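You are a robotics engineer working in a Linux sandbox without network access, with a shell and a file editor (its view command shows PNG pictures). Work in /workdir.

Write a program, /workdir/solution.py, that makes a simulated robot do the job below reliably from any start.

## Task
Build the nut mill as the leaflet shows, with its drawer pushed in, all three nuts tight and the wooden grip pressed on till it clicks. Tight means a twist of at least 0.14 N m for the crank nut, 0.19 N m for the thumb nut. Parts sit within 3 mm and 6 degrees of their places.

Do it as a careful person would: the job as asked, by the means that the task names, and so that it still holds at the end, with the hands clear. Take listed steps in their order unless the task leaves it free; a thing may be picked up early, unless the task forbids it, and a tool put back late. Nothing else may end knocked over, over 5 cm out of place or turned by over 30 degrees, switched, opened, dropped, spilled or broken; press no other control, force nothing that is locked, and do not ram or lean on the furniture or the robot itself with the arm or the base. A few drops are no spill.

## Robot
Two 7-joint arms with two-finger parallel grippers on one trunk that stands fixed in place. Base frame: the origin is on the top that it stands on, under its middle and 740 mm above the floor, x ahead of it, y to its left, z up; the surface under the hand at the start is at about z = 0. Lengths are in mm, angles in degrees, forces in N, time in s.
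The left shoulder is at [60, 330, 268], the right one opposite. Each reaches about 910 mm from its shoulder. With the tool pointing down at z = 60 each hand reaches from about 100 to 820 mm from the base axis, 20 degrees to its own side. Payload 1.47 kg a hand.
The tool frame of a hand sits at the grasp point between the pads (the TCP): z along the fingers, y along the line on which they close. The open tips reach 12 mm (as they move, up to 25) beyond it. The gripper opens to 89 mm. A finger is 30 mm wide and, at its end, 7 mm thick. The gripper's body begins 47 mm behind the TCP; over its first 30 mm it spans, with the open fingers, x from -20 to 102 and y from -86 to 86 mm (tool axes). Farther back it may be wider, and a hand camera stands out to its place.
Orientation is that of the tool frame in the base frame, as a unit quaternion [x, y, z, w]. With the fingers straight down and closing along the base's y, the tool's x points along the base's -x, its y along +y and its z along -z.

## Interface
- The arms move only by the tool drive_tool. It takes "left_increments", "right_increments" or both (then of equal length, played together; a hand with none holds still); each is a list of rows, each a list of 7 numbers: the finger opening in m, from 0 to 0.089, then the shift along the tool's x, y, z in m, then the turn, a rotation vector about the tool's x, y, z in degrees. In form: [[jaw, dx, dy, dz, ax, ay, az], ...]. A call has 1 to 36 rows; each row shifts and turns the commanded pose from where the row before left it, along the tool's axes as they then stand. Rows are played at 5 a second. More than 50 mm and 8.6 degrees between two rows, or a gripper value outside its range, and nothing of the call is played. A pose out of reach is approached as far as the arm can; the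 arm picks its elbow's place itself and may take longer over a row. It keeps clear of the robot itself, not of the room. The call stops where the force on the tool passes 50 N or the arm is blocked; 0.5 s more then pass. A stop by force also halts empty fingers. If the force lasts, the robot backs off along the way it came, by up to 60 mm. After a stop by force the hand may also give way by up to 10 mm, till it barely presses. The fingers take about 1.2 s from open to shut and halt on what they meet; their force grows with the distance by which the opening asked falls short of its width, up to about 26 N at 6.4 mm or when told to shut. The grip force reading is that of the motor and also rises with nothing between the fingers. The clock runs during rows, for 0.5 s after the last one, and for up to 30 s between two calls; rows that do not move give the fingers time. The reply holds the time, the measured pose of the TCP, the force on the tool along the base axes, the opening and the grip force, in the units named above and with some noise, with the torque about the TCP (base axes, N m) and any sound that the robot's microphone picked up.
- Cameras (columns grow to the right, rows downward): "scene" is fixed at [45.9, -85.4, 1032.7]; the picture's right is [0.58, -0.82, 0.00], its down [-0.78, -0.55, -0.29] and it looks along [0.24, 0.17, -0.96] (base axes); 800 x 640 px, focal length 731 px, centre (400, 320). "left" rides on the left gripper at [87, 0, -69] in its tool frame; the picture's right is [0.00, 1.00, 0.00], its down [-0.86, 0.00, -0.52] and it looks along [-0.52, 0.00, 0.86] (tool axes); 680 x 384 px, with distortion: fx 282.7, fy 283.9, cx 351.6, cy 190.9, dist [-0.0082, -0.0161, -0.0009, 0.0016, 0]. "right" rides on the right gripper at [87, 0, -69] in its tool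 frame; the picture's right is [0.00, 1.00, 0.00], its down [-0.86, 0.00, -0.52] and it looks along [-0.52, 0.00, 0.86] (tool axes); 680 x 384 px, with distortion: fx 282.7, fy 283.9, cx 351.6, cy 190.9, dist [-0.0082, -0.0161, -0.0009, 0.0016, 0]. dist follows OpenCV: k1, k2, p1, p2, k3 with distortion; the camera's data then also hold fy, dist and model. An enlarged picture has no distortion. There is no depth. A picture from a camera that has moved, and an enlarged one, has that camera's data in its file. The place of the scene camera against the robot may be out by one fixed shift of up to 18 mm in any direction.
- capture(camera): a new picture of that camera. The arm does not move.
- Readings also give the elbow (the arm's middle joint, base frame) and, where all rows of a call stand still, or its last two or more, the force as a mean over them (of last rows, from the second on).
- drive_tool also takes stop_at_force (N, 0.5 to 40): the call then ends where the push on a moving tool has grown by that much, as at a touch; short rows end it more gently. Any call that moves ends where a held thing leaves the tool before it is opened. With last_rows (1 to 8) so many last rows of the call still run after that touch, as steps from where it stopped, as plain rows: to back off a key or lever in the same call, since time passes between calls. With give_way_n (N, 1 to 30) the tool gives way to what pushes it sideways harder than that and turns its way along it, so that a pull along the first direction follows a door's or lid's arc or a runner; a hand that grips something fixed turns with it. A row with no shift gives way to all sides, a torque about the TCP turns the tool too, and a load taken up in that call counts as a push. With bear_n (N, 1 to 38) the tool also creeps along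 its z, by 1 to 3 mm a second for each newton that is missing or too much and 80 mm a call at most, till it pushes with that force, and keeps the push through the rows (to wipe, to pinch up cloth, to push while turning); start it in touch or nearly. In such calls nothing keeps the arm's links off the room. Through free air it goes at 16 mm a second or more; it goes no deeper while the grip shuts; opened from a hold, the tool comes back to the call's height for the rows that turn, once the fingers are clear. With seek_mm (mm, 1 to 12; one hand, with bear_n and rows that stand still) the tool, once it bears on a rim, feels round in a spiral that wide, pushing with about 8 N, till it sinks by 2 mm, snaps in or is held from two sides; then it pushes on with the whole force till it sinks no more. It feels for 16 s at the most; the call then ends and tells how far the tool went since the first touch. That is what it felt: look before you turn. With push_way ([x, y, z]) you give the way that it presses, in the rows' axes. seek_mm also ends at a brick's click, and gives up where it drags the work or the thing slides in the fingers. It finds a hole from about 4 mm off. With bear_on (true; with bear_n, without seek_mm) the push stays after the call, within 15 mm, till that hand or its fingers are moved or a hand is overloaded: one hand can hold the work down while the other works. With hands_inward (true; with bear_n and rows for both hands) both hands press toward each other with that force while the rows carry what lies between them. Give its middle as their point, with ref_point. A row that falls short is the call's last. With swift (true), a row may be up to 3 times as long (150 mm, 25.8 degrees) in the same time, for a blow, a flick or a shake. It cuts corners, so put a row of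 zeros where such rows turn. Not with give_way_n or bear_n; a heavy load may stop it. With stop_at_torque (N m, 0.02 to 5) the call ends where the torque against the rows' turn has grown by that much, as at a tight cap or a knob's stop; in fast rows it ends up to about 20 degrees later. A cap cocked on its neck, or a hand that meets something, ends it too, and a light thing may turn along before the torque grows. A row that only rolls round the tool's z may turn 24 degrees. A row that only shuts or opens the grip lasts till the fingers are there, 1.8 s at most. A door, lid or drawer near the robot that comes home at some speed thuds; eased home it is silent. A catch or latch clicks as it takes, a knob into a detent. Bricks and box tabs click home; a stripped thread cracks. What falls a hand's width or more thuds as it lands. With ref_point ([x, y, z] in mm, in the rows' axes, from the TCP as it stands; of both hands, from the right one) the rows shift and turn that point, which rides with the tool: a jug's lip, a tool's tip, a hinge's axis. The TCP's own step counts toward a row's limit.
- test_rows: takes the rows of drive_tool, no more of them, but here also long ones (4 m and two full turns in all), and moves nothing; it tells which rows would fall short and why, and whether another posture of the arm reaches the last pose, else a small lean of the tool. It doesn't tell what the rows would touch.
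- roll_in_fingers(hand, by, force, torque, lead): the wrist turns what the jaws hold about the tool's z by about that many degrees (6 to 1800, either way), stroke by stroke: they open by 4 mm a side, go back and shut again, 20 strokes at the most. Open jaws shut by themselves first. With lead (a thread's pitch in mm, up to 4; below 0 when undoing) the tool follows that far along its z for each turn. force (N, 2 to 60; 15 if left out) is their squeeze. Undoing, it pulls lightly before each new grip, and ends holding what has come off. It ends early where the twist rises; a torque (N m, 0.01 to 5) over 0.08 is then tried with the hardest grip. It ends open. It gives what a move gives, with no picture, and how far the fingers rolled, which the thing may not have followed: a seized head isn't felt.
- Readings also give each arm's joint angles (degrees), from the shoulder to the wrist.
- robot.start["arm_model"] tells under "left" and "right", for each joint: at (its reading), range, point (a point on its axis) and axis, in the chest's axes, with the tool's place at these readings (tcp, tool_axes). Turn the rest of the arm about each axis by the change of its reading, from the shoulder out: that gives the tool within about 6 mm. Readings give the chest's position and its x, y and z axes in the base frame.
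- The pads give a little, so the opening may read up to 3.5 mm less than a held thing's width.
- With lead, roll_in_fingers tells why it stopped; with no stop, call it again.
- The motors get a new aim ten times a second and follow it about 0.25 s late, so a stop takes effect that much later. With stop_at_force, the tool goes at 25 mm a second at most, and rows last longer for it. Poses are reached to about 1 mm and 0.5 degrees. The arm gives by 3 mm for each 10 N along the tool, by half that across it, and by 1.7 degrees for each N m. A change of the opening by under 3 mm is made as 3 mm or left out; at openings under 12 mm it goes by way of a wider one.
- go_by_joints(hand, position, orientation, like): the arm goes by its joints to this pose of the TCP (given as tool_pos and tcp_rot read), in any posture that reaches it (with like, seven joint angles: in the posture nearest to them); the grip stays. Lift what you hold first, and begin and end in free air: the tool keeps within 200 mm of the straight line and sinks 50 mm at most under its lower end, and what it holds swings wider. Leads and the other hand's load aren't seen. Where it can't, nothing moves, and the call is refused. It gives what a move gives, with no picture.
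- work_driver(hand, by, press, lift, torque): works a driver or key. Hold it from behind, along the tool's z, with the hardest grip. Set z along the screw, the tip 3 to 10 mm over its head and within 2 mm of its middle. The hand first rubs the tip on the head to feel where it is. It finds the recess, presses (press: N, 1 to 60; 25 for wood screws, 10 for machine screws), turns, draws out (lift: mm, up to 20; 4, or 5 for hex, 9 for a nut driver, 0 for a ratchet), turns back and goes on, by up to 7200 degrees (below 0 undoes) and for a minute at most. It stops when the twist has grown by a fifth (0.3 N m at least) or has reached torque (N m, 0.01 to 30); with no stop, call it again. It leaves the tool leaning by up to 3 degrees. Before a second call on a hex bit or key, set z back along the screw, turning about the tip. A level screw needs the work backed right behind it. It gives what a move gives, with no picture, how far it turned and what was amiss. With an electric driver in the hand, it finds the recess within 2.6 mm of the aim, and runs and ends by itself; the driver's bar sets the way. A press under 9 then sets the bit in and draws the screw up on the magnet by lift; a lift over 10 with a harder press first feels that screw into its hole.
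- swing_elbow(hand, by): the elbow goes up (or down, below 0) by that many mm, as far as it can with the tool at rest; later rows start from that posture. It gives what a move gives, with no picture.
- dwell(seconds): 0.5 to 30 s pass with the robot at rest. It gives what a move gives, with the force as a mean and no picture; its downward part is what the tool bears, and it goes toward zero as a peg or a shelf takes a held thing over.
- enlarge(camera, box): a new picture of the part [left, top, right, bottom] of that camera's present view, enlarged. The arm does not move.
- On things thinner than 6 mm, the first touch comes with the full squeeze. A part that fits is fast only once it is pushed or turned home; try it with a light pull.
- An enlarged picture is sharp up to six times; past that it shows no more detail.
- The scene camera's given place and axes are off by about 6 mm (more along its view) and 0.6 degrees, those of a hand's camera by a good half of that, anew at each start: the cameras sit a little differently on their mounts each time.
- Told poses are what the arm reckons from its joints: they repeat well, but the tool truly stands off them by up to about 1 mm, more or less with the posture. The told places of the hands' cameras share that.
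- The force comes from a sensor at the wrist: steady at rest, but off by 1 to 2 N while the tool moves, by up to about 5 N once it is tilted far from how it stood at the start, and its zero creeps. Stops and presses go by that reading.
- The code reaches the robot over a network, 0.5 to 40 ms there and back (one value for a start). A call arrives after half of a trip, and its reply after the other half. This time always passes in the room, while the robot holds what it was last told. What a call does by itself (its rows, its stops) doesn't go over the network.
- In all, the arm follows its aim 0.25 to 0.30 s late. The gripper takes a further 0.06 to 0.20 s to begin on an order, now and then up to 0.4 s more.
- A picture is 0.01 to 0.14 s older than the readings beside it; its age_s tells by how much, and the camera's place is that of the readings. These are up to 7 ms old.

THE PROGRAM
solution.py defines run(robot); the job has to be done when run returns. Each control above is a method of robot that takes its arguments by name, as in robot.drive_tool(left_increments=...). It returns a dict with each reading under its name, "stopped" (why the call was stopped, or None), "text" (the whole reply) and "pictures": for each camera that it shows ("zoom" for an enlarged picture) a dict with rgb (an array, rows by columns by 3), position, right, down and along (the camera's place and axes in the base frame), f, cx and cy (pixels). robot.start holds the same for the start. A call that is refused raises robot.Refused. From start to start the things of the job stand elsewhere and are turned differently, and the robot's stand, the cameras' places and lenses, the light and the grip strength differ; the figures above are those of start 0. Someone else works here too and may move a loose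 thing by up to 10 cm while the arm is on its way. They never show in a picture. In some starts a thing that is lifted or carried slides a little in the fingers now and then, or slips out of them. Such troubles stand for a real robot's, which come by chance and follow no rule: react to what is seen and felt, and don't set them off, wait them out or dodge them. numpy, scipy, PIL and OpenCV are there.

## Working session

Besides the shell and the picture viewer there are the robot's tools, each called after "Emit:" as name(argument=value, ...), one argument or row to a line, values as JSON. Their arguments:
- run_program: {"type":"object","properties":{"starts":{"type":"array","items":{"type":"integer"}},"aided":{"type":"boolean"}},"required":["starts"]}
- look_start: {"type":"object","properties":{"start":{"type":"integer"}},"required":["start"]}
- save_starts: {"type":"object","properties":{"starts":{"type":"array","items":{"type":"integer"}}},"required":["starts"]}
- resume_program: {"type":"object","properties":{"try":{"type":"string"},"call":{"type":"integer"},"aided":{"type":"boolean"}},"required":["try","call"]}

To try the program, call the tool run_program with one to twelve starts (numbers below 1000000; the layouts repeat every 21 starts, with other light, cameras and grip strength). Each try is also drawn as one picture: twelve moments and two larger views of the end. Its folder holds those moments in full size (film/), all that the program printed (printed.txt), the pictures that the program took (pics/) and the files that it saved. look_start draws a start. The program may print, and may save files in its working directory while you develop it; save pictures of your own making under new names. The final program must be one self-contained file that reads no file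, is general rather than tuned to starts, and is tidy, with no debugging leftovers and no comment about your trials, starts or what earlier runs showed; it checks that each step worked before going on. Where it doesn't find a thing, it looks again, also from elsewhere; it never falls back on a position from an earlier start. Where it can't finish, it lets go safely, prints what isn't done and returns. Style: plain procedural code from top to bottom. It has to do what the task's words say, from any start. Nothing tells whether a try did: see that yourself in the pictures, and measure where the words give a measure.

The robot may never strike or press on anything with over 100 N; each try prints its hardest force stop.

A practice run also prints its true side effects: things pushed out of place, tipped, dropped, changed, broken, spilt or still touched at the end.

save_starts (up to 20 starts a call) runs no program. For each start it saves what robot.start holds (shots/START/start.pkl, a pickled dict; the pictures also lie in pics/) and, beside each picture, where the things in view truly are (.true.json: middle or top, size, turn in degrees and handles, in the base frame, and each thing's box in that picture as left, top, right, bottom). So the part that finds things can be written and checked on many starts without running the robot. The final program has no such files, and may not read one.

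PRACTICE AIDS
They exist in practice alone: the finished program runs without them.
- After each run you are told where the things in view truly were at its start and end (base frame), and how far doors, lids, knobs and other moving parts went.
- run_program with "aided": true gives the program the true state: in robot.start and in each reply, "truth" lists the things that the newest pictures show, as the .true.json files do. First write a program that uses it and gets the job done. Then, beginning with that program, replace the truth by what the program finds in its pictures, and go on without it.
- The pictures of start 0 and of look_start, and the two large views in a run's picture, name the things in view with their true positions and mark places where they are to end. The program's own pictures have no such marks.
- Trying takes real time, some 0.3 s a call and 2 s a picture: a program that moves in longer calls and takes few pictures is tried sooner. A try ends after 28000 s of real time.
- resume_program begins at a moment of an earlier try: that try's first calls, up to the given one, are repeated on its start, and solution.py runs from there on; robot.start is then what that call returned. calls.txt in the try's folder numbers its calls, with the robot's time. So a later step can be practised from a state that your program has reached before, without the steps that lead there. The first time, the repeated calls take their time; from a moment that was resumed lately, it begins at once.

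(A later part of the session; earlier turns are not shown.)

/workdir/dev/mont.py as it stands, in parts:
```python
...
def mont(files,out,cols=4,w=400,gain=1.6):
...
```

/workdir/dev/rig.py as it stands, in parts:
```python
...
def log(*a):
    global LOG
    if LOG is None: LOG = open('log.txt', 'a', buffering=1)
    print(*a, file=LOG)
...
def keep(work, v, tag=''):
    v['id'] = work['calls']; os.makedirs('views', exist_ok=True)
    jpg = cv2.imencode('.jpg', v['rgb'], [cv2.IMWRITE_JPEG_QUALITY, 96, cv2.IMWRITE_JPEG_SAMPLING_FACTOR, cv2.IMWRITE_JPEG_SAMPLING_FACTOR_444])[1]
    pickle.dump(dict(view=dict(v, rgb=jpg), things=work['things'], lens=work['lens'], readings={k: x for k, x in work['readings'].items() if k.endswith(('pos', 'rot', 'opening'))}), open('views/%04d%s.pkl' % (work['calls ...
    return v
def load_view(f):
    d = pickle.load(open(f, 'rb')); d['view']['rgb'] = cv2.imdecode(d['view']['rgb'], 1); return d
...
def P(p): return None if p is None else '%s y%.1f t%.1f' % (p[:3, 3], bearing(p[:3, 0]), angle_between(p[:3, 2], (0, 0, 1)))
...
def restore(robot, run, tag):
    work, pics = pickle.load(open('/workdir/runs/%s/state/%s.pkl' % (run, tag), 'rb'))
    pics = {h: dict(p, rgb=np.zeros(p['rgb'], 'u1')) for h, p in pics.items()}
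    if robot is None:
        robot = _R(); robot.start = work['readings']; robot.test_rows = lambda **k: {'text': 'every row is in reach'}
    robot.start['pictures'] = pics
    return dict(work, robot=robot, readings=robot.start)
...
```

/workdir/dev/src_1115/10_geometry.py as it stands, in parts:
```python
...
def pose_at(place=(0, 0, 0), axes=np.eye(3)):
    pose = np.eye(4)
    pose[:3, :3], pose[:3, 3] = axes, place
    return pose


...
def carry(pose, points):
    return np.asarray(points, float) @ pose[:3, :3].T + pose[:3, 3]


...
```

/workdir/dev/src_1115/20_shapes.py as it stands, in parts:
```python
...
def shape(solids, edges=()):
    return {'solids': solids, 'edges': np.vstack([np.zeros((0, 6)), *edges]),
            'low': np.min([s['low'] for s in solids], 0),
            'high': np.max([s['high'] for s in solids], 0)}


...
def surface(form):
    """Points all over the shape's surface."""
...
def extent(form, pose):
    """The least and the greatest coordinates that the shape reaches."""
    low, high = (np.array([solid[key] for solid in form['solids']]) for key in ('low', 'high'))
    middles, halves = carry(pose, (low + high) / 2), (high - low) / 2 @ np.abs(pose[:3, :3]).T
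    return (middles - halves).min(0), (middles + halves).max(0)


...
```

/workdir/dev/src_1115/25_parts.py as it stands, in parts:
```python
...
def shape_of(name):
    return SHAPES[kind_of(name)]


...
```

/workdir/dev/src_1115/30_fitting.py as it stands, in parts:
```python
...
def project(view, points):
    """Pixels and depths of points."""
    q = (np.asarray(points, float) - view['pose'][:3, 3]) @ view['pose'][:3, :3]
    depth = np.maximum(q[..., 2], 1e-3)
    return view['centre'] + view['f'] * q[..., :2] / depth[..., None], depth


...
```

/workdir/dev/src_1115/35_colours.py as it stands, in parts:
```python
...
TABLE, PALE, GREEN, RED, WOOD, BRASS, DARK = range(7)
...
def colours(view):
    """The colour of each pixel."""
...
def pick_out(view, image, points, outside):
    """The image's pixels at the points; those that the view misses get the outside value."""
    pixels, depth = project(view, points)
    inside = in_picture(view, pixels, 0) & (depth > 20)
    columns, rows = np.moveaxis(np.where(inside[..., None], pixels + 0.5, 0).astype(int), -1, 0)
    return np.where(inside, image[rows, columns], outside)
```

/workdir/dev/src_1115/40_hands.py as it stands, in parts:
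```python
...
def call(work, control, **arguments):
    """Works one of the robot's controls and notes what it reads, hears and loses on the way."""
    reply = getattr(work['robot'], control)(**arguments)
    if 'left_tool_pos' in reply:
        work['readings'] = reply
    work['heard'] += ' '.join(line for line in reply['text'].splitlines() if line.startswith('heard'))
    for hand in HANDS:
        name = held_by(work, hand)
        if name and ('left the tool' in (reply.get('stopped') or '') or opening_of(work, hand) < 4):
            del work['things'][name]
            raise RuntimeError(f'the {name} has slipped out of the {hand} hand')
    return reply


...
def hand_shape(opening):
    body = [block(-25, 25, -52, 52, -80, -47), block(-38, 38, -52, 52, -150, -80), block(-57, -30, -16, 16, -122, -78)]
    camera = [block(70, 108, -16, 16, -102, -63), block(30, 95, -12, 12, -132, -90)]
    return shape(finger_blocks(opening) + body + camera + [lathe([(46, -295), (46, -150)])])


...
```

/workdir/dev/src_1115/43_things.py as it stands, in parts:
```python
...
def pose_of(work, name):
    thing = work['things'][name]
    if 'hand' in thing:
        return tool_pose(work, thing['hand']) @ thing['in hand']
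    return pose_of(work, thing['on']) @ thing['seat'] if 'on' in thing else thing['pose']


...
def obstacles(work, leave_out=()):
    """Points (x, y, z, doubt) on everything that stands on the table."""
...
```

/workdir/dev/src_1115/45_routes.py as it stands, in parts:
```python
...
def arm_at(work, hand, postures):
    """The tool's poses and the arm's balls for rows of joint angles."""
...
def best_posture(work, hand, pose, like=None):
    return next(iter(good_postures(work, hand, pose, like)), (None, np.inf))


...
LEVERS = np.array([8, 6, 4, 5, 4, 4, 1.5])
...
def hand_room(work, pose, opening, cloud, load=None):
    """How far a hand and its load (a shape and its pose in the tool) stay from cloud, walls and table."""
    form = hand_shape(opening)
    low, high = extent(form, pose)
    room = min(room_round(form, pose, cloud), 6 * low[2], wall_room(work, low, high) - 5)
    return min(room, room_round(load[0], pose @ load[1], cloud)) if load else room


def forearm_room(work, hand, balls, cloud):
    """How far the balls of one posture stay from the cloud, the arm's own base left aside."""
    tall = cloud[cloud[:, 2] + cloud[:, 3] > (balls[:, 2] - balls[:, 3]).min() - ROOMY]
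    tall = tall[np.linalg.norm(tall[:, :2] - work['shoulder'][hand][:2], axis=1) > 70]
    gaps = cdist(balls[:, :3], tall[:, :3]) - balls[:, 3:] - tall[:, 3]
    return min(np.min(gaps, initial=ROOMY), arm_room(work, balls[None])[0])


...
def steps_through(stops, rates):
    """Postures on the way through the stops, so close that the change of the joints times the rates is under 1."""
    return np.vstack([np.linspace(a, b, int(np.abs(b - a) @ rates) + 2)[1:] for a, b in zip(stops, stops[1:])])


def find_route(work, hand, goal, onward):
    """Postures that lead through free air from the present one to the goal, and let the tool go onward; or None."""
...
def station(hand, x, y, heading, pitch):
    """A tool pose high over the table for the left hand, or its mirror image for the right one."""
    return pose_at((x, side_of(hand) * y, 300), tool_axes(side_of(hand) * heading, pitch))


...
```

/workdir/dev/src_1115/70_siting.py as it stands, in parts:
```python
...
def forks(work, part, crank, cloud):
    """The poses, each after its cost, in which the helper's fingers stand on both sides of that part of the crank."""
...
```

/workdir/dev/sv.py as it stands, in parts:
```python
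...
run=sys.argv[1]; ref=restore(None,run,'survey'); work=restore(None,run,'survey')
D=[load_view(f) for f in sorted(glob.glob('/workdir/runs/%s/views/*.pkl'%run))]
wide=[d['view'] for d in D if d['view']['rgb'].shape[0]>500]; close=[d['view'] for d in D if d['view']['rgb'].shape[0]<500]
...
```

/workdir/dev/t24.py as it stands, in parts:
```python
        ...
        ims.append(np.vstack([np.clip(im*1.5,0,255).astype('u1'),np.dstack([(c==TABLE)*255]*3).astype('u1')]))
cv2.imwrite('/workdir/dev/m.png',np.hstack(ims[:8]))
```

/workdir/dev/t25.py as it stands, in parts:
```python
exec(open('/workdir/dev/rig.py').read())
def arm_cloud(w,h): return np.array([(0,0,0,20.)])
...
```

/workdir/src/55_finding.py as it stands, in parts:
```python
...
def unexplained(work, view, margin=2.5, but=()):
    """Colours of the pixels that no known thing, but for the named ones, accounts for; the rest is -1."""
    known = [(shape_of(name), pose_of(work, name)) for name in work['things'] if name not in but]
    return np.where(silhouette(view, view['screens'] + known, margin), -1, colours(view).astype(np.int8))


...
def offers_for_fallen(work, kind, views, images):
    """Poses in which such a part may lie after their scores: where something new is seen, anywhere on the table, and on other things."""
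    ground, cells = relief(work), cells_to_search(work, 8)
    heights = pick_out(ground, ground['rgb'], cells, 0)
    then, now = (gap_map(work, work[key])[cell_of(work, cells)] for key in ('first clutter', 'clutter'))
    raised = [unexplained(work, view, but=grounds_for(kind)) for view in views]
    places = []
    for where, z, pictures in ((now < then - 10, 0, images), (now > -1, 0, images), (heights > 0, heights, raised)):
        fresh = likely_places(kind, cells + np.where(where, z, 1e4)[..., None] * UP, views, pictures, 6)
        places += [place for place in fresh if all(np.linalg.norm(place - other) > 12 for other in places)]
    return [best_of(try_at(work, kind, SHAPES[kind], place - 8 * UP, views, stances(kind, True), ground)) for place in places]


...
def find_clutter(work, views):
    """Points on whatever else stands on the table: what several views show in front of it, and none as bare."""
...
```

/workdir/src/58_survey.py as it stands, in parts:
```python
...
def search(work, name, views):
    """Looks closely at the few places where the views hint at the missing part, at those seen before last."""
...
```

```bash
cd /workdir; grep -h -A3 mould shots/14/pics/*.true.json | tr -d ' \n' | cut -c1-600; echo; cat > dev/t27.py <<'E'
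exec(open('/workdir/dev/rig.py').read())
import json
LOG=sys.stdout
w=restore(None,'044_start98','step14')
d=load_view('/workdir/runs/044_start98/views/0920.pkl'); w['things']=d['things']
cl=w['clutter']
im=np.zeros((900,900,3),'u1')
def px(p): return (int((350-p[1])*1.5),int((600-p[0])*1.5))
for p in cl[np.argsort(cl[:,2])]: cv2.circle(im,px(p),3,[int(v) for v in cv2.applyColorMap(np.uint8([[np.clip(p[2]*2,0,255)]]),cv2.COLORMAP_JET)[0,0]],-1)
for x in range(100,600,100): cv2.putText(im,str(x),px((x,345)),0,.5,(255,255,255))
for y in range(-200,350,100): cv2.putText(im,str(y),px((10,y)),0,.5,(255,255,255))
n=cl[(np.abs(cl[:,0]-250)<90)&(np.abs(cl[:,1]-40)<90)]; print(np.unique(n[:,2].round()),np.unique(n[:,3]))
helper='right'; cloud=obstacles(w,['crank','grip']); w['jaw'][helper]=66
w['readings']=dict(w['readings'])
lj=best_posture(w,'left',station('left',320,560,40,0))[0]; p=arm_at(w,'left',[lj])[0][0]
w['readings'].update({'left_joint angles':lj,'left_tool_pos':p[:3,3],'left_tcp_rot':Rotation.from_matrix(p[:3,:3]).as_quat(),'left_elbow':arm_at(w,'left',[lj])[1][0,0,:3]})
for c,pose in forks(w,'grip',pose_of(w,'crank'),cloud)[:1]:
    print(c,P(pose)); r=find_route(w,helper,pose@pose_at((0,0,-50)),[pose])
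    for j in r: print(j,P(arm_at(w,helper,[j])[0][0]))
    js=steps_through(r,LEVERS/22); poses,balls=arm_at(w,helper,js)
    for j,ps,b in list(zip(js,poses,balls))[::3]:
        k=np.argmin(b[:,2]-b[:,3]); lo=extent(hand_shape(66),ps)[0]
        print(P(ps),'hand low %.0f'%lo[2],'ball',k,b[k],'room %.0f %.0f'%(hand_room(w,ps,66,cloud),forearm_room(w,helper,b,cloud)))
        cv2.circle(im,px(b[-1]),int(68*1.5),(255,255,255) if b[-1,2]<190 else (60,60,60),1)
cv2.imwrite('/workdir/dev/m.png',im)
E
python dev/t27.py
```

```text
[ 0.  8. 16. 24. 32. 40. 48. 56. 64. 72. 80. 88. 96.] [4.]
```

View /workdir/dev/m.png

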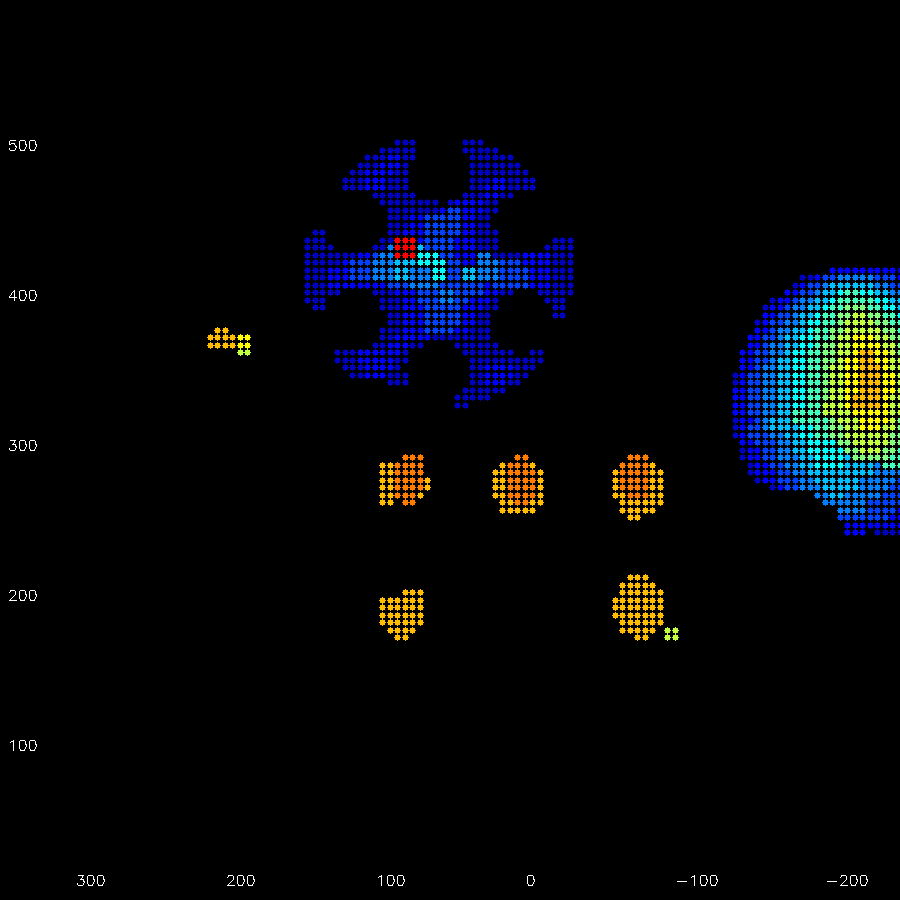

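```bash
cd /workdir; sed -i "s#views/0920.pkl'); w\['things'\]=d\['things'\]#views/0952.pkl'); w['things']=d['things']#" dev/t27.py; python dev/t27.py; sed -n '/^def find_clutter/,/^def [a-z_]*(/p' src/55_finding.py | head -80; grep -n "^def " src/55_finding.py src/35_colours.py
```

```text
[ 0.  8. 16. 24. 32. 40. 48. 56. 64. 72. 80. 88. 96.] [4.]
3.03536032850415 [286.2 398.5 181.5] y-27.0 t90.0
[-41.3 -25.6  -0.2 129.7   0.   76.   -1.7] [ 320.3 -560.   299.6] y-39.8 t179.9
[-32.9 -22.7   0.1 121.9  -0.   80.8 -61.6] [ 363.8 -525.9  332.8] y28.8 t179.9
[ 22.9  36.9  28.8  85.1  94.1  52.6 -35. ] [465.6 295.3 340.2] y12.5 t90.0
[ 47.9  45.6   5.6  95.1 -47.8 -58.2 115. ] [344.6 329.7 289.8] y1.0 t90.0
[ 67.3  52.4  17.3 103.2  15.8 -68.6  70. ] [263.5 353.9 211.5] y-27.0 t90.0
[ 67.   57.2  17.7 100.8  14.2 -70.9  70. ] [263.5 353.9 181.5] y-27.0 t90.0
[ 324.5 -557.3  302.7] y-33.5 t179.9 hand low 283 ball 7 [ 266.5 -507.9  549.2   68. ] room 25 25
[ 336.8 -548.8  311.8] y-14.9 t179.9 hand low 292 ball 7 [ 277.  -501.7  558.3   68. ] room 25 25
[ 348.6 -539.5  320.8] y3.8 t179.9 hand low 301 ball 0 [   3.5 -288.9  557.2   58. ] room 25 25
[ 360.1 -529.4  329.8] y22.5 t179.9 hand low 310 ball 0 [   5.3 -293.3  558.2   58. ] room 25 25
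[ 384.1 -509.8  331.1] y29.8 t177.8 hand low 310 ball 0 [  12.4 -299.8  560.2   58. ] room 25 25
[ 413.1 -483.4  328.8] y31.2 t174.5 hand low 306 ball 0 [  22.4 -306.7  562.3   58. ] room 25 25
[ 440.  -454.7  326.7] y32.4 t171.1 hand low 302 ball 7 [ 353.3 -455.   569.7   68. ] room 25 25
[ 464.8 -423.9  325. ] y33.4 t167.6 hand low 298 ball 7 [ 372.  -441.2  565.2   68. ] room 25 25
[ 487.3 -391.2  323.5] y34.2 t164.0 hand low 295 ball 7 [ 390.  -426.   560.1   68. ] room 25 25
[ 507.3 -357.   322.5] y34.7 t160.4 hand low 292 ball 7 [ 407.  -409.4  554.5   68. ] room 25 25
[ 524.7 -321.3  321.9] y34.8 t156.8 hand low 289 ball 7 [ 422.9 -391.6  548.5   68. ] room 25 25
[ 539.6 -284.7  321.6] y34.7 t153.1 hand low 287 ball 7 [ 437.7 -372.5  542.    68. ] room 25 25
[ 551.8 -247.2  321.8] y34.2 t149.3 hand low 285 ball 7 [ 451.2 -352.4  535.1   68. ] room 24 25
[ 561.5 -209.2  322.4] y33.4 t145.6 hand low 284 ball 7 [ 463.4 -331.2  527.8   68. ] room 19 25
[ 568.6 -171.   323.4] y32.3 t141.8 hand low 283 ball 7 [ 474.2 -309.1  520.2   68. ] room 15 25
[ 573.2 -132.8  324.8] y30.8 t137.9 hand low 283 ball 7 [ 483.6 -286.2  512.2   68. ] room 12 25
[575.4 -94.8 326.4] y29.1 t134.1 hand low 283 ball 7 [ 491.4 -262.7  503.9   68. ] room 12 25
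[575.4 -57.3 328.4] y27.2 t130.2 hand low 284 ball 7 [ 497.6 -238.5  495.3   68. ] room 13 25
[573.3 -20.5 330.5] y25.2 t126.4 hand low 285 ball 7 [ 502.3 -213.9  486.4   68. ] room 16 25
[569.3  15.5 332.7] y23.1 t122.5 hand low 286 ball 7 [ 505.3 -188.9  477.3   68. ] room 19 25
[563.4  50.5 335. ] y21.0 t118.7 hand low 287 ball 7 [ 506.8 -163.7  468.    68. ] room 14 25
[555.9  84.5 337.2] y19.1 t114.9 hand low 283 ball 7 [ 506.6 -138.3  458.4   68. ] room 25 25
[547.  117.3 339.2] y17.4 t111.2 hand low 280 ball 7 [ 504.7 -113.   448.7   68. ] room 25 25
[536.8 148.8 340.9] y15.9 t107.5 hand low 277 ball 7 [501.3 -87.8 438.8  68. ] room 25 25
[525.4 179.1 342.2] y14.6 t104.0 hand low 274 ball 7 [496.4 -62.8 428.8  68. ] room 25 25
[513.  208.1 343. ] y13.7 t100.5 hand low 271 ball 7 [489.9 -38.2 418.6  68. ] room 25 25
[499.7 235.7 343.1] y13.0 t97.2 hand low 268 ball 7 [481.9 -13.9 408.2  68. ] room 25 25
[485.5 262.1 342.5] y12.6 t94.0 hand low 265 ball 7 [472.5   9.8 397.8  68. ] room 25 25
[470.7 287.2 341. ] y12.5 t91.0 hand low 262 ball 7 [461.7  32.9 387.2  68. ] room 25 25
[468.7 293.5 317.8] y11.8 t94.6 hand low 242 ball 7 [456.2  42.5 378.9  68. ] room 25 25
[475.3 288.7 286.7] y9.9 t101.4 hand low 216 ball 7 [453.7  45.4 371.7  68. ] room 25 25
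[484.  282.1 258.9] y7.2 t107.7 hand low 194 ball 7 [451.1  48.3 364.6  68. ] room 25 25
[494.5 274.1 235. ] y3.8 t113.6 hand low 176 ball 7 [448.4  51.  357.6  68. ] room 25 25
[506.6 265.5 215.1] y0.1 t118.8 hand low 162 ball 7 [445.7  53.7 350.5  68. ] room 25 25
[519.6 257.  199.6] y-3.8 t123.4 hand low 153 ball 7 [442.9  56.2 343.6  68. ] room 25 25
[533.1 249.1 188.4] y-7.7 t127.1 hand low 143 ball 7 [440.   58.7 336.6  68. ] room 25 25
[546.6 242.5 181.4] y-11.5 t129.7 hand low 137 ball 7 [437.   61.  329.7  68. ] room 25 25
[559.5 237.5 178.6] y-15.0 t131.2 hand low 135 ball 7 [434.   63.2 322.9  68. ] room 25 25
[571.  234.6 179.4] y-18.3 t131.5 hand low 135 ball 7 [431.   65.3 316.1  68. ] room 25 25
[580.7 234.  183.6] y-21.3 t130.8 hand low 138 ball 7 [427.9  67.3 309.4  68. ] room 25 25
[587.9 235.8 190.6] y-24.0 t129.0 hand low 145 ball 7 [424.7  69.1 302.7  68. ] room 25 25
[592.2 240.  199.8] y-26.4 t126.4 hand low 153 ball 7 [421.5  70.9 296.1  68. ] room 25 25
[593.1 246.4 210.7] y-28.3 t123.2 hand low 164 ball 7 [418.3  72.5 289.6  68. ] room 25 25
[590.2 254.9 222.6] y-29.8 t119.7 hand low 171 ball 7 [415.   74.  283.1  68. ] room 25 25
[583.2 264.9 235. ] y-30.6 t115.9 hand low 179 ball 7 [411.7  75.4 276.7  68. ] room 25 25
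[572.1 276.  247.2] y-30.6 t112.1 hand low 187 ball 7 [408.4  76.7 270.4  68. ] room 25 25
[556.8 287.7 258.6] y-29.9 t108.3 hand low 194 ball 7 [405.1  77.9 264.2  68. ] room 25 25
[537.4 299.2 268.9] y-28.3 t104.7 hand low 201 ball 7 [401.7  78.9 258.   68. ] room 25 25
[514.1 310.  277.6] y-25.7 t101.3 hand low 206 ball 7 [398.4  79.9 251.9  68. ] room 25 25
[487.4 319.4 284.5] y-22.3 t98.3 hand low 210 ball 7 [395.   80.7 245.9  68. ] room 25 25
[457.6 326.8 289.2] y-18.1 t95.7 hand low 213 ball 7 [391.6  81.4 240.   68. ] room 25 25
[425.4 331.6 291.8] y-13.1 t93.4 hand low 214 ball 7 [388.3  82.  234.2  68. ] room 25 25
[391.4 333.2 292.3] y-7.5 t91.7 hand low 214 ball 7 [384.9  82.5 228.5  68. ] room 25 25
[356.4 331.2 290.8] y-1.2 t90.3 hand low 212 ball 7 [381.5  82.8 222.9  68. ] room 25 25
[338.2 336.8 292.5] y-0.2 t88.3 hand low 211 ball 7 [365.   91.5 214.8  68. ] room 25 25
[329.5 345.9 294.5] y-2.2 t86.2 hand low 209 ball 7 [341.3 103.2 205.6  68. ] room 25 25
[321.6 353.3 293.8] y-4.6 t84.6 hand low 206 ball 7 [316.9 113.6 196.7  68. ] room 25 25
[314.2 359.1 290.5] y-7.2 t83.6 hand low 202 ball 7 [292.1 122.5 188.   68. ] room 25 25
[307.1 363.1 284.5] y-10.0 t83.1 hand low 195 ball 7 [266.8 130.  179.7  68. ] room 25 23
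[300.  365.5 275.8] y-13.1 t83.3 hand low 186 ball 7 [241.2 136.  171.6  68. ] room 25 24
[292.6 366.1 264.6] y-16.3 t84.0 hand low 176 ball 7 [215.3 140.6 163.9  68. ] room 25 18
[284.8 364.8 251. ] y-19.5 t85.2 hand low 164 ball 7 [189.2 143.7 156.4  68. ] room 25 12
[276.2 361.6 235.3] y-22.8 t87.0 hand low 151 ball 7 [163.1 145.3 149.3  68. ] room 25 10
[266.9 356.2 217.7] y-26.0 t89.2 hand low 137 ball 7 [136.9 145.4 142.5  68. ] room 25 16
[263.6 354.2 191.5] y-27.0 t90.0 hand low 113 ball 7 [128.3 145.4 120.4  68. ] room 25 10
def find_clutter(work, views):
    """Points on whatever else stands on the table: what several views show in front of it, and none as bare."""
    (x0, y0), (x1, y1) = work['table']
    top, images = shape([block(x0 + 15, x1 - 15, y0 + 15, y1 - 15, 0, 0)]), []
    for view in views:
        rows, columns = np.indices(view['rgb'].shape[:2])[:, ::4, ::4]
        inside = buried(top, onto_level(view, np.dstack([columns, rows])).reshape(-1, 3), -0.1).reshape(rows.shape)
        shadows = (colours(view) == DARK) & (unexplained(work, view, 14) < 0)
        images.append((unexplained(work, view, 4) > TABLE) & ~shadows & (cv2.resize(np.uint8(inside), view['rgb'].shape[1::-1]) > 0))
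    cells = level_cells(*work['table'])
    height = np.zeros(cells.shape[:2], np.float32)
    for z in range(3, 125, 8):
        votes, spots = np.zeros(height.size), np.arange(height.size)
        for view, image in zip(views, images):
            points = cells.reshape(-1, 3)[spots] + (0, 0, z)
            votes[spots] += pick_out(view, image, points, False)
            bare = pick_out(view, colours(view), points, -1) == TABLE
            votes[spots[bare]], spots = 0, spots[~bare]
        solid = cv2.morphologyEx(np.uint8(votes >= (2 if z < 90 else 3)).reshape(height.shape), cv2.MORPH_OPEN, np.ones((2, 2)))
        height[solid > 0] = z + 5
    work['height'] = height
    lowest = cv2.erode(height, np.ones((3, 3)))
    work['clutter'] = np.array([(*cells[i, j, :2], z, 4) for i, j in np.argwhere(height)
                                for z in np.arange(height[i, j], lowest[i, j] - 1, -8)]).reshape(-1, 4)
src/55_finding.py:14:def half_turned(kind, pose):
src/55_finding.py:19:def stances(kind, fallen):
src/55_finding.py:29:def level_cells(low, high, z=0):
src/55_finding.py:33:def unexplained(work, view, margin=2.5, but=()):
src/55_finding.py:39:def relief(work):
src/55_finding.py:51:def grounds_for(kind):
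src/55_finding.py:56:def grounded(ground, form, pose, shifts):
src/55_finding.py:63:def likely_places(kind, cells, views, images, count, compact=False):
src/55_finding.py:84:def best_views(views, form, place, others):
src/55_finding.py:96:def colour_share(form, pose, wanted, views):
src/55_finding.py:105:def colour_match(kind, pose, views):
src/55_finding.py:113:def exposure(form, pose, views, others):
src/55_finding.py:119:def rated(kind, form, pose, views, others, span=2, free=False):
src/55_finding.py:126:def placings(form, axes, place, ground):
src/55_finding.py:140:def try_at(work, kind, form, place, views, turns, ground=None):
src/55_finding.py:156:def cells_to_search(work, height):
src/55_finding.py:164:def best_first(offers):
src/55_finding.py:168:def best_of(offers):
src/55_finding.py:172:def offers_for(work, kind, form, views, images):
src/55_finding.py:179:def offers_for_fallen(work, kind, views, images):
src/55_finding.py:192:def own_support(form, pose, rival, views, others):
src/55_finding.py:202:def pose_from_near(work, kind, place, views):
src/55_finding.py:228:def still_there(work, name, views):
src/55_finding.py:239:def overlaps(work, name, pose):
src/55_finding.py:250:def missing_part(work, kind):
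src/55_finding.py:254:def find_parts(work, views):
src/55_finding.py:266:def find_stand(work, name, views):
src/55_finding.py:287:def find_table(work, views):
src/55_finding.py:303:def find_leaflets(work, views):
src/55_finding.py:321:def find_clutter(work, views):
src/35_colours.py:14:def light_in(rgb):
src/35_colours.py:25:def colours(view):
src/35_colours.py:35:def silhouette(view, things, margin=0):
src/35_colours.py:52:def pick_out(view, image, points, outside):
```

```bash
cd /workdir; cat src/35_colours.py; sed -n 29,50p src/55_finding.py; cat > dev/t28.py <<'E'
exec(open('/workdir/dev/rig.py').read())
sys.path.insert(0,'/workdir/dev'); from mont import mont
LOG=sys.stdout
w=restore(None,'044_start98','step1')
vs=[load_view(f)['view'] for f in sorted(glob.glob('/workdir/runs/044_start98/views/00*w.pkl'))]
print(len(vs), vs[0].keys())
ims=[]
for v in vs:
    p,dep=project(v,np.array([(190.,5,84),(190,5,40)]))[:2]
    if (p[0]>0).all() and p[0,0]<v['rgb'].shape[1] and p[0,1]<v['rgb'].shape[0]:
        x,y=p[0].astype(int); im=np.clip(v['rgb'][:,:,::-1]*1.5,0,255).astype('u1'); c=colours(v)
        b=im.copy(); b[c==TABLE]=(255,255,255); b[(c==DARK)]=(0,0,255)
        out=[]
        for a in (im,b):
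            a=cv2.copyMakeBorder(a,100,100,100,100,0); a=a[y:y+200,x:x+200].copy(); cv2.circle(a,(100,100),2,(0,255,0),-1); out.append(a)
        a=np.hstack(out); cv2.putText(a,str(v['id']),(5,20),0,.6,(0,255,255),1); ims.append(a)
mont(ims,'/workdir/dev/m.png',3,600,1)
E
python dev/t28.py
```

```text
# ---------------------------------------------------------------------------------------------
# Colours
# ---------------------------------------------------------------------------------------------

TABLE, PALE, GREEN, RED, WOOD, BRASS, DARK = range(7)
TABLE_RGB = np.array([0.65, 0.82, 0.97])
# Red and blue over green, as logarithms, for all colours but the last.
HUES = np.array([(-0.22, 0.16), (0, 0), (-0.4, -0.17), (0.8, -0.05), (0.3, -0.35), (0.15, -0.8)], np.float32)
COLOURS_OF = {'body': [GREEN], 'drawer': [WOOD], 'ring': [DARK], 'shaft': [DARK, PALE], 'hopper': [BRASS], 'spacer': [DARK],
              'bar': [GREEN], 'thumb nut': [BRASS], 'bush': [PALE], 'collar': [PALE], 'crank': [RED], 'crank nut': [DARK],
              'grip': [WOOD], 'board': [WOOD]}


def light_in(rgb):
    """What white looks like in a picture, told from the blue table in it."""
    tones = np.log(cv2.blur(rgb, (5, 5))[::4, ::4].reshape(-1, 3) + 1.0)
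    tones = tones[tones[:, 1] > 3.4]
    hues = tones - tones[:, 1:2]
    table = hues[:, 2] > np.percentile(hues[:, 2], 88)
    for _ in range(4):
        table = np.linalg.norm(hues - np.median(hues[table], 0), axis=1) < 0.08
    return (np.exp(np.median(tones[table], 0)) / TABLE_RGB).astype(np.float32)


def colours(view):
    """The colour of each pixel."""
    if view.get('colours') is None:
        red, green, blue = np.moveaxis(np.log(cv2.GaussianBlur(view['rgb'] / view['light'], (0, 0), 0.7) + 0.03), -1, 0)
        nearest = np.argmin([(red - green - u) ** 2 + (blue - green - v) ** 2 for u, v in HUES], 0)
        dark = (green < -0.85) & (nearest <= PALE) | (green < -2.3)
        view['colours'] = np.where(dark, DARK, nearest).astype(np.uint8)
    return view['colours']


def silhouette(view, things, margin=0):
    """The pixels that the (shape, pose) pairs cover, grown by a margin."""
    mask = np.zeros(view['rgb'].shape[:2], np.uint8)
    for form, pose in things:
        for solid in form['solids']:
            if 'outer' in solid:
                points = np.vstack([rim(r + margin, z + dz, *solid['axis'])[::3, :3]
                                    for r, z in solid['outer'] for dz in (-margin, margin)])
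                points = carry(pose, points)
            else:
                points = corners(solid, pose, margin)
            pixels, depth = project(view, points)
            if (depth > 5).sum() > 2:
                cv2.fillConvexPoly(mask, cv2.convexHull(pixels[depth > 5].round().astype(np.int32)), 1)
    return mask > 0


def pick_out(view, image, points, outside):
    """The image's pixels at the points; those that the view misses get the outside value."""
    pixels, depth = project(view, points)
    inside = in_picture(view, pixels, 0) & (depth > 20)
    columns, rows = np.moveaxis(np.where(inside[..., None], pixels + 0.5, 0).astype(int), -1, 0)
    return np.where(inside, image[rows, columns], outside)
def level_cells(low, high, z=0):
    return np.stack(np.meshgrid(*map(np.arange, low, high, (CELL, CELL)), [z], indexing='ij'), -1)[:, :, 0]


def unexplained(work, view, margin=2.5, but=()):
    """Colours of the pixels that no known thing, but for the named ones, accounts for; the rest is -1."""
    known = [(shape_of(name), pose_of(work, name)) for name in work['things'] if name not in but]
    return np.where(silhouette(view, view['screens'] + known, margin), -1, colours(view).astype(np.int8))


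def relief(work):
    """A view from far above that has the heights of the low things for its picture."""
    view = {'pose': pose_at((400, 0, 1e6), tool_axes(0)), 'f': 5e5, 'centre': np.array([300, 600]), 'rgb': np.zeros((1200, 600))}
    for name in work['things']:
        for solid in shape_of(name)['solids']:
            piece = shape([solid]), pose_of(work, name)
            top = extent(*piece)[1][2]
            if top < (65 if name in ('body', 'mast') else 100):
                view['rgb'] = np.maximum(view['rgb'], top * silhouette(view, [piece], -2))
    return view


14 dict_keys(['rgb', 'f', 'centre', 'hand', 'stand', 'pose', 'slopes', 'light', 'screens', 'id'])
```

View /workdir/dev/m.png

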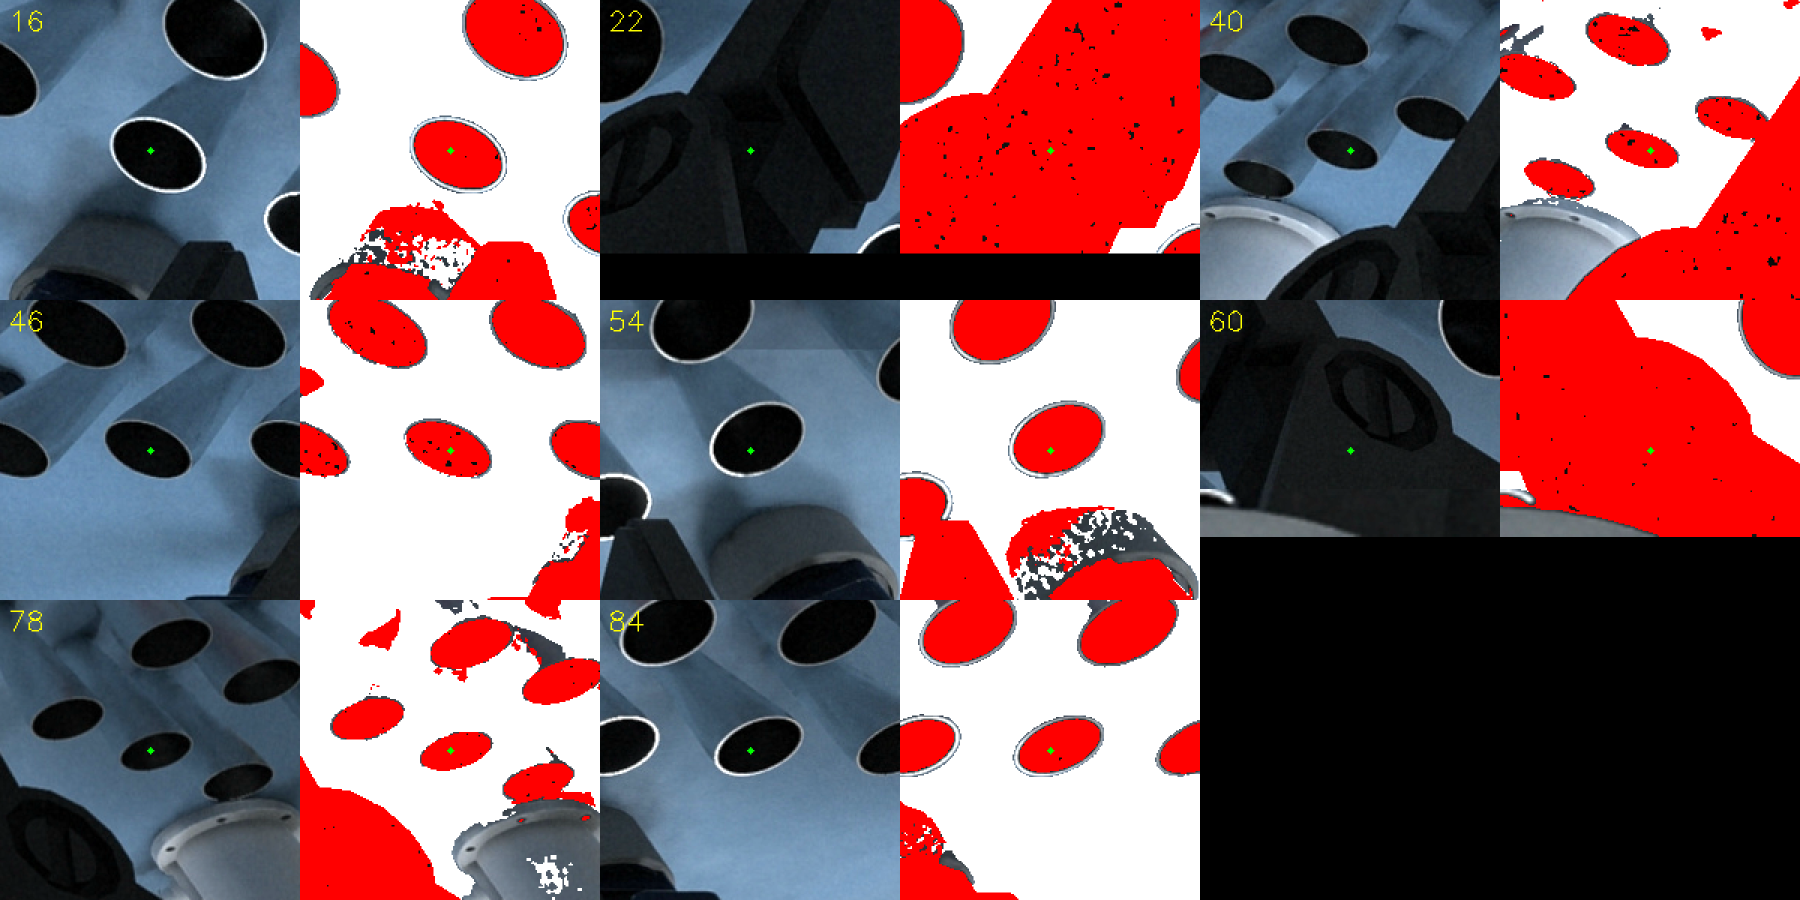

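```bash
cd /workdir; cat >> dev/t28.py <<'E'
for v in vs:
    v['colours']=None
    rows, columns = np.indices(v['rgb'].shape[:2])[:, ::4, ::4]
    out=[]
    for z in (75,83,91):
        pt=np.array([(190.,5,z)])
        out.append((pick_out(v,colours(v),pt,-1)[0],pick_out(v,unexplained(w,v,4),pt,-2)[0],pick_out(v,unexplained(w,v,14),pt,-2)[0]))
    print(v['id'],v['hand'],[tuple(map(int,o)) for o in out],project(v,pt))
E
python dev/t28.py; sed -n 1,75p src/50_looking.py
```

```text
14 dict_keys(['rgb', 'f', 'centre', 'hand', 'stand', 'pose', 'slopes', 'light', 'screens', 'id'])
5 left [(255, -2, -2), (255, -2, -2), (255, -2, -2)] (array([[-139.5,  383.6]]), array([398.2]))
10 right [(255, -2, -2), (255, -2, -2), (255, -2, -2)] (array([[ 619. , -227.1]]), array([199.4]))
16 right [(6, 6, -1), (6, 6, -1), (6, 6, -1)] (array([[449.3, 418.7]]), array([343.]))
22 right [(6, -1, -1), (6, -1, -1), (6, -1, -1)] (array([[378.6, 707.8]]), array([289.9]))
28 right [(255, -2, -2), (255, -2, -2), (255, -2, -2)] (array([[139.8, 954.8]]), array([270.2]))
34 right [(255, -2, -2), (255, -2, -2), (255, -2, -2)] (array([[  99.8, 1067.2]]), array([320.6]))
40 right [(1, 1, -1), (6, -1, -1), (6, -1, -1)] (array([[308.9, 620.6]]), array([465.7]))
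46 right [(6, 6, -1), (6, 6, -1), (6, 6, -1)] (array([[321.2, 502.9]]), array([387.]))
54 left [(6, 6, -1), (6, 6, -1), (6, 6, -1)] (array([[1006.5,  425.3]]), array([344.7]))
60 left [(6, -1, -1), (6, -1, -1), (6, -1, -1)] (array([[1071.6,  718.6]]), array([290.6]))
66 left [(255, -2, -2), (255, -2, -2), (255, -2, -2)] (array([[1306.4,  952.2]]), array([271.2]))
72 left [(255, -2, -2), (255, -2, -2), (255, -2, -2)] (array([[1343.6, 1058. ]]), array([323.1]))
78 left [(6, 6, -1), (6, 6, -1), (6, -1, -1)] (array([[1146.7,  619.8]]), array([464.9]))
84 left [(6, 6, -1), (6, 6, -1), (6, 6, -1)] (array([[1135.3,  502.7]]), array([385.9]))
# ---------------------------------------------------------------------------------------------
# Looking with the hands' cameras
# ---------------------------------------------------------------------------------------------

LEVEL_PLAY = np.array([1, 1, 0, 0, 0, 1.0])


def camera_axes(picture):
    return Rotation.from_matrix(np.array([picture[key] for key in ('right', 'down', 'along')]).T).as_matrix()


def camera_of(work, hand, pose):
    """The hand's camera with the tool at that pose, as a view."""
    picture = work['robot'].start['pictures'][hand]
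    return {'pose': pose @ work['mount'][hand] @ work['lens'][hand], 'f': picture['f'], 'rgb': picture['rgb'],
            'centre': np.array([picture['cx'], picture['cy']])}


def enlarged(work, hand, box):
    """A part of the hand camera's picture, as a view."""
    pose = tool_pose(work, hand)
    picture = call(work, 'enlarge', camera=hand, box=[int(value) for value in box])['pictures']['zoom']
    stand = pose_at(pose[:3, 3], camera_axes(picture))
    fingers = shape(finger_blocks(opening_of(work, hand)))
    return {'rgb': picture['rgb'], 'f': picture['f'], 'centre': np.array([picture['cx'], picture['cy']]) - 0.5,
            'hand': hand, 'stand': stand, 'pose': stand @ work['lens'][hand], 'slopes': {},
            'light': work['light'][hand], 'screens': [(fingers, pose)]}


def look(work, hand, points):
    """A view from the hand's camera, enlarged to the points."""
    camera = camera_of(work, hand, tool_pose(work, hand))
    size = np.array(camera['rgb'].shape[1::-1])
    pixels = project(camera, points)[0].clip(0, size)
    share = np.clip(((np.ptp(pixels, axis=0) + 12) / size).max(), 1 / 6, 1)
    corner = np.clip((pixels.min(0) + pixels.max(0) - share * size) / 2, 0, size * (1 - share))
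    return enlarged(work, hand, (*corner, *corner + share * size))


def lens_matrix(view):
    return np.array([[view['f'], 0, view['centre'][0]], [0, view['f'], view['centre'][1]], [0, 0, 1]])


def joined(whole, quarters):
    """The whole view at twice its size, with the enlarged quarters laid over it."""
    view = dict(whole, f=2 * whole['f'], centre=2 * whole['centre'] + 0.5, rgb=cv2.resize(whole['rgb'], None, fx=2, fy=2))
    for quarter in quarters:
        warp = lens_matrix(view) @ view['pose'][:3, :3].T @ quarter['pose'][:3, :3] @ np.linalg.inv(lens_matrix(quarter))
        cv2.warpPerspective(quarter['rgb'], warp, view['rgb'].shape[1::-1], view['rgb'], borderMode=cv2.BORDER_TRANSPARENT)
    return view


def look_wide(work, hand):
    """All that the hand's camera shows, in detail."""
    height, width = work['robot'].start['pictures'][hand]['rgb'].shape[:2]
    boxes = np.array([(x, y, x + 0.54, y + 0.54) for y in (0, 0.46) for x in (0, 0.46)]) * (width, height, width, height)
    return joined(enlarged(work, hand, (0, 0, width, height)), [enlarged(work, hand, box) for box in boxes])


def find_near(form, pose, views, reach, swing=0, others=(), play=LEVEL_PLAY):
    """Fits a shape that is at most reach and swing (about the vertical) from the pose."""
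    poses = [pose_at(pose[:3, 3], spin((0, 0, yaw)) @ pose[:3, :3]) for yaw in spread(-swing, swing, 2.5)]
    grain = max(0.5, reach / 10)
    pose = sweep(form, poses, views, level_grid(reach, grain), grain, others)[0]
    return fit(form, pose, views, play * 2, (2 * grain, 1, 0.6, 0.4, 0.3), others)


def calibrate(work, hand, names, views):
    """Finds how the camera sits on the hand, from views of some things from several sides."""
    views, marks, weights = [view for view in views if view['hand'] == hand], [], []
    for number, name in enumerate(names):
        form, rough, others = form_of(work, name), pose_of(work, name), neighbours(work, name)
        for view in views:
            view = cropped(view, corners(form, rough, 15))
            if len(visible_edges(form, rough, view, others)[0]) > len(form['edges']) / 5:
```

```bash
cd /workdir; cat > dev/t29.py <<'E'
exec(open('/workdir/dev/rig.py').read())
import re,inspect
sys.path.insert(0,'/workdir/dev'); from mont import mont
LOG=sys.stdout
def cmap(w,tag):
    im=np.zeros((330,640,3),'u1'); cl=w['clutter']
    def px(p): return (int((900-p[1])*.4),int((760-p[0])*.4))
    for n in w['things']:
        for p in carry(pose_of(w,n),surface(shape_of(n))): cv2.circle(im,px(p),1,(70,70,70),-1)
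    for p in cl[np.argsort(cl[:,2])]: cv2.circle(im,px(p),1,[int(v) for v in cv2.applyColorMap(np.uint8([[np.clip(p[2]*2,0,255)]]),cv2.COLORMAP_JET)[0,0]],-1)
    cv2.putText(im,tag,(5,20),0,.6,(255,255,255),1); return im
ims=[]
for run in sys.argv[1:]:
    w=restore(None,run,'step1'); n=int(re.search(r'STEP fit_drawer (\d+)',open('/workdir/runs/%s/log.txt'%run).read()).group(1))
    fs=sorted(glob.glob('/workdir/runs/%s/views/*.pkl'%run)); num=lambda f:int(os.path.basename(f)[:4])
    d=load_view([f for f in fs if num(f)>n][0]); w['things']=d['things']
    vs=[load_view(f)['view'] for f in fs if f.endswith('w.pkl') and num(f)<=n]
    for v in vs: v['pose']=v['stand']@w['lens'][v['hand']]
    w['clutter']=w['first clutter']; ims.append(cmap(w,run+' old'))
    find_clutter(w,vs); ims.append(cmap(w,'new'))
mont(ims,'/workdir/dev/m.png',4,640,1)
E
python - <<'E'
import sys; sys.path.insert(0,'/workdir/dev'); from ed import *
sub("(unexplained(work, view, 14) < 0)","(unexplained(work, dict(view, screens=[]), 14) < 0)")
E
python dev/t29.py 044_start{84,86,87,93,94,95,98,99,100,101}
```

```text
Still running in the background as job /tmp/bash_jobs.1000/76ba4be2d5ad (pid 12501).
```

View /workdir/dev/m.png

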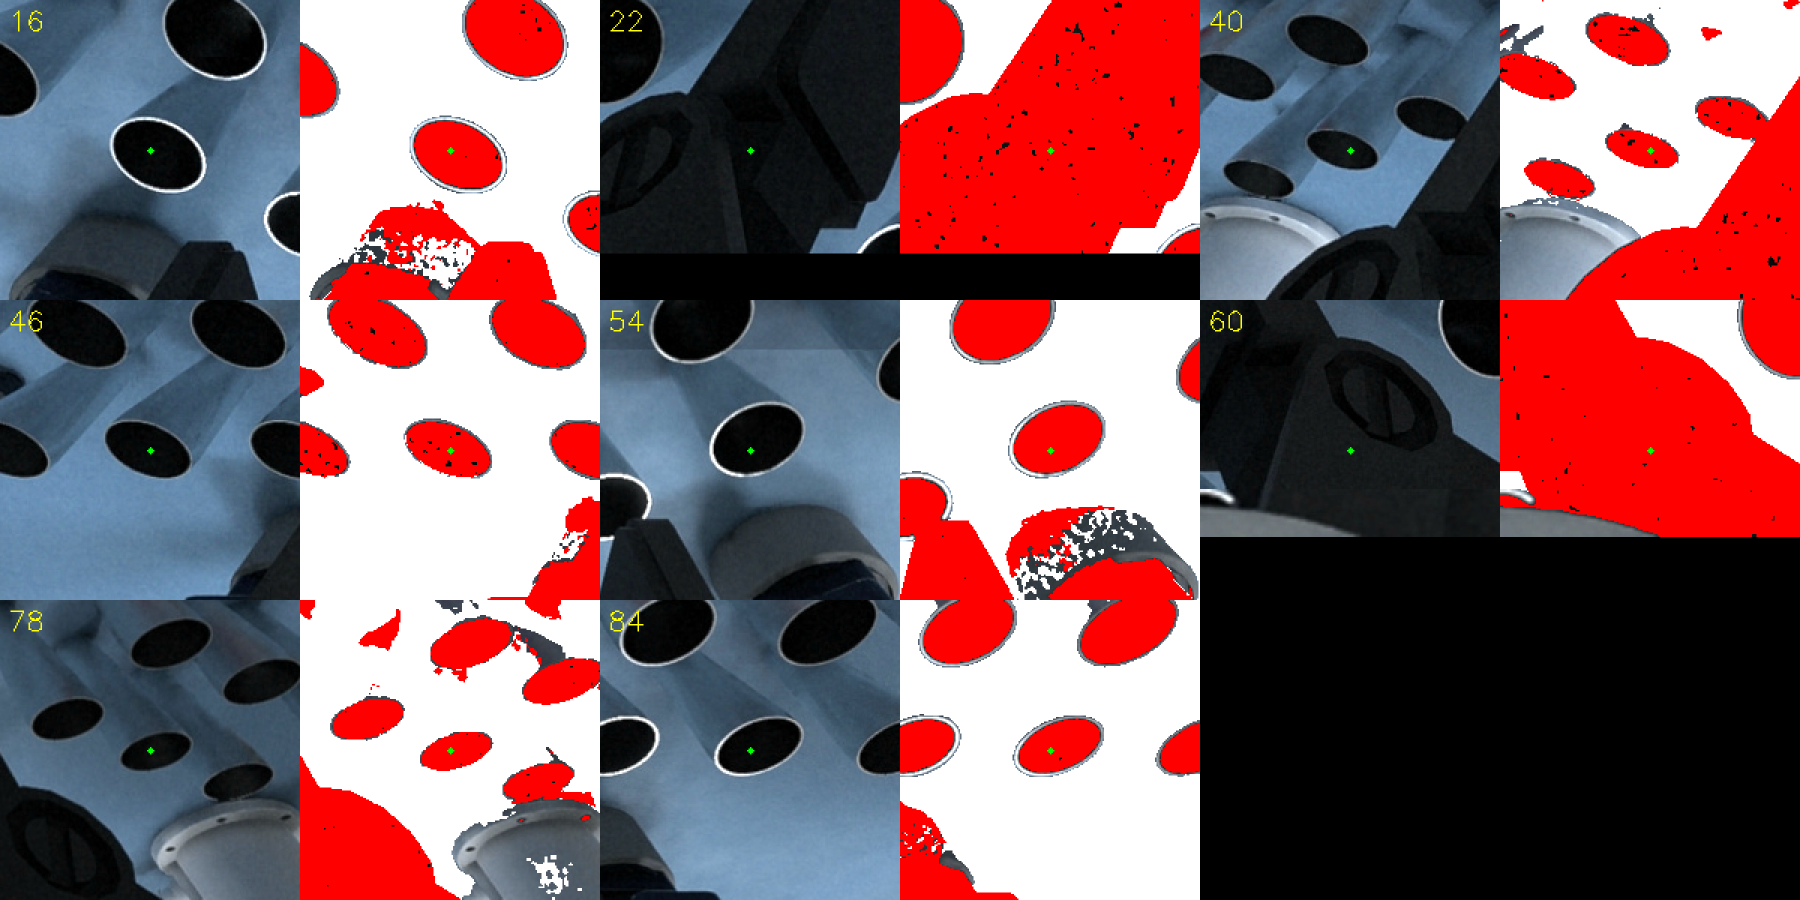

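```bash
top -b -n1 | head -14; free -m; cat /tmp/bash_jobs.1000/76ba4be2d5ad/std*
```

```text
top - 12:27:44 up 13:00,  0 users,  load average: 1.01, 0.95, 0.75
Tasks: 83 total, 2 running, 81 sleep, 0 d-sleep, 0 stopped, 0 zombie
%Cpu(s): 50.0 us,  2.3 sy,  0.0 ni, 40.9 id,  0.0 wa,  0.0 hi,  0.0 si,  6.8 st 
MiB Mem :   3984.7 total,   3321.0 free,    635.3 used,    305.0 buff/cache     
MiB Swap:      0.0 total,      0.0 free,      0.0 used.   3349.5 avail Mem 

  PID USER      PR  NI    VIRT    RES    SHR S  %CPU  %MEM     TIME+ COMMAND
12505 agent     20   0  557032 255840  49084 R  97.9   6.3   9:45.70 python3.13
    1 root      10 -10   68352  15580   9996 S   0.0   0.4   5:41.74 process_a+
    2 root      20   0       0      0      0 S   0.0   0.0   0:00.02 kthreadd
    3 root      20   0       0      0      0 S   0.0   0.0   0:00.00 pool_work+
    4 root       0 -20       0      0      0 I   0.0   0.0   0:00.00 kworker/R+
    5 root       0 -20       0      0      0 I   0.0   0.0   0:00.00 kworker/R+
    6 root       0 -20       0      0      0 I   0.0   0.0   0:00.00 kworker/R+
               total        used        free      shared  buff/cache   available
Mem:            3984         635        3320          13         305        3349
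Swap:              0           0           0
```

```bash
cd /workdir; kill -- -$(cat /tmp/bash_jobs.1000/76ba4be2d5ad/pid); cat dev/mont.py; timeout 100 python -c "
import faulthandler,sys; faulthandler.dump_traceback_later(40)
sys.argv=['x','044_start98']
import time;t=time.time()
exec(open('dev/t29.py').read()); print(time.time()-t)"
```

```text
import cv2,numpy as np,sys
def mont(files,out,cols=4,w=400,gain=1.6):
    ims=[]
    for a in files:
        im=cv2.imread(a) if isinstance(a,str) else a
        im=np.clip(im*float(gain),0,255).astype('u1')
        im=cv2.resize(im,(w,int(im.shape[0]*w/im.shape[1])),interpolation=cv2.INTER_AREA)
        if isinstance(a,str): cv2.putText(im,a.split('/')[-1][:-4],(4,14),0,0.45,(0,255,255),1)
        ims.append(im)
    h=max(i.shape[0] for i in ims)
    ims=[np.pad(i,((0,h-i.shape[0]),(0,0),(0,0))) for i in ims]
    while len(ims)%cols: ims.append(ims[0]*0)
    cv2.imwrite(out,np.vstack([np.hstack(ims[i:i+cols]) for i in range(0,len(ims),cols)]))
if __name__=='__main__':
    mont(sys.argv[5:],sys.argv[1],int(sys.argv[2]),int(sys.argv[3]),float(sys.argv[4]))
65.38966131210327Timeout (0:00:40)!
Thread 0x00007fa04191c780 (most recent call first):
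  File "<string>", line 10 in cmap
  File "<string>", line 20 in <module>
  File "<string>", line 5 in <module>
```

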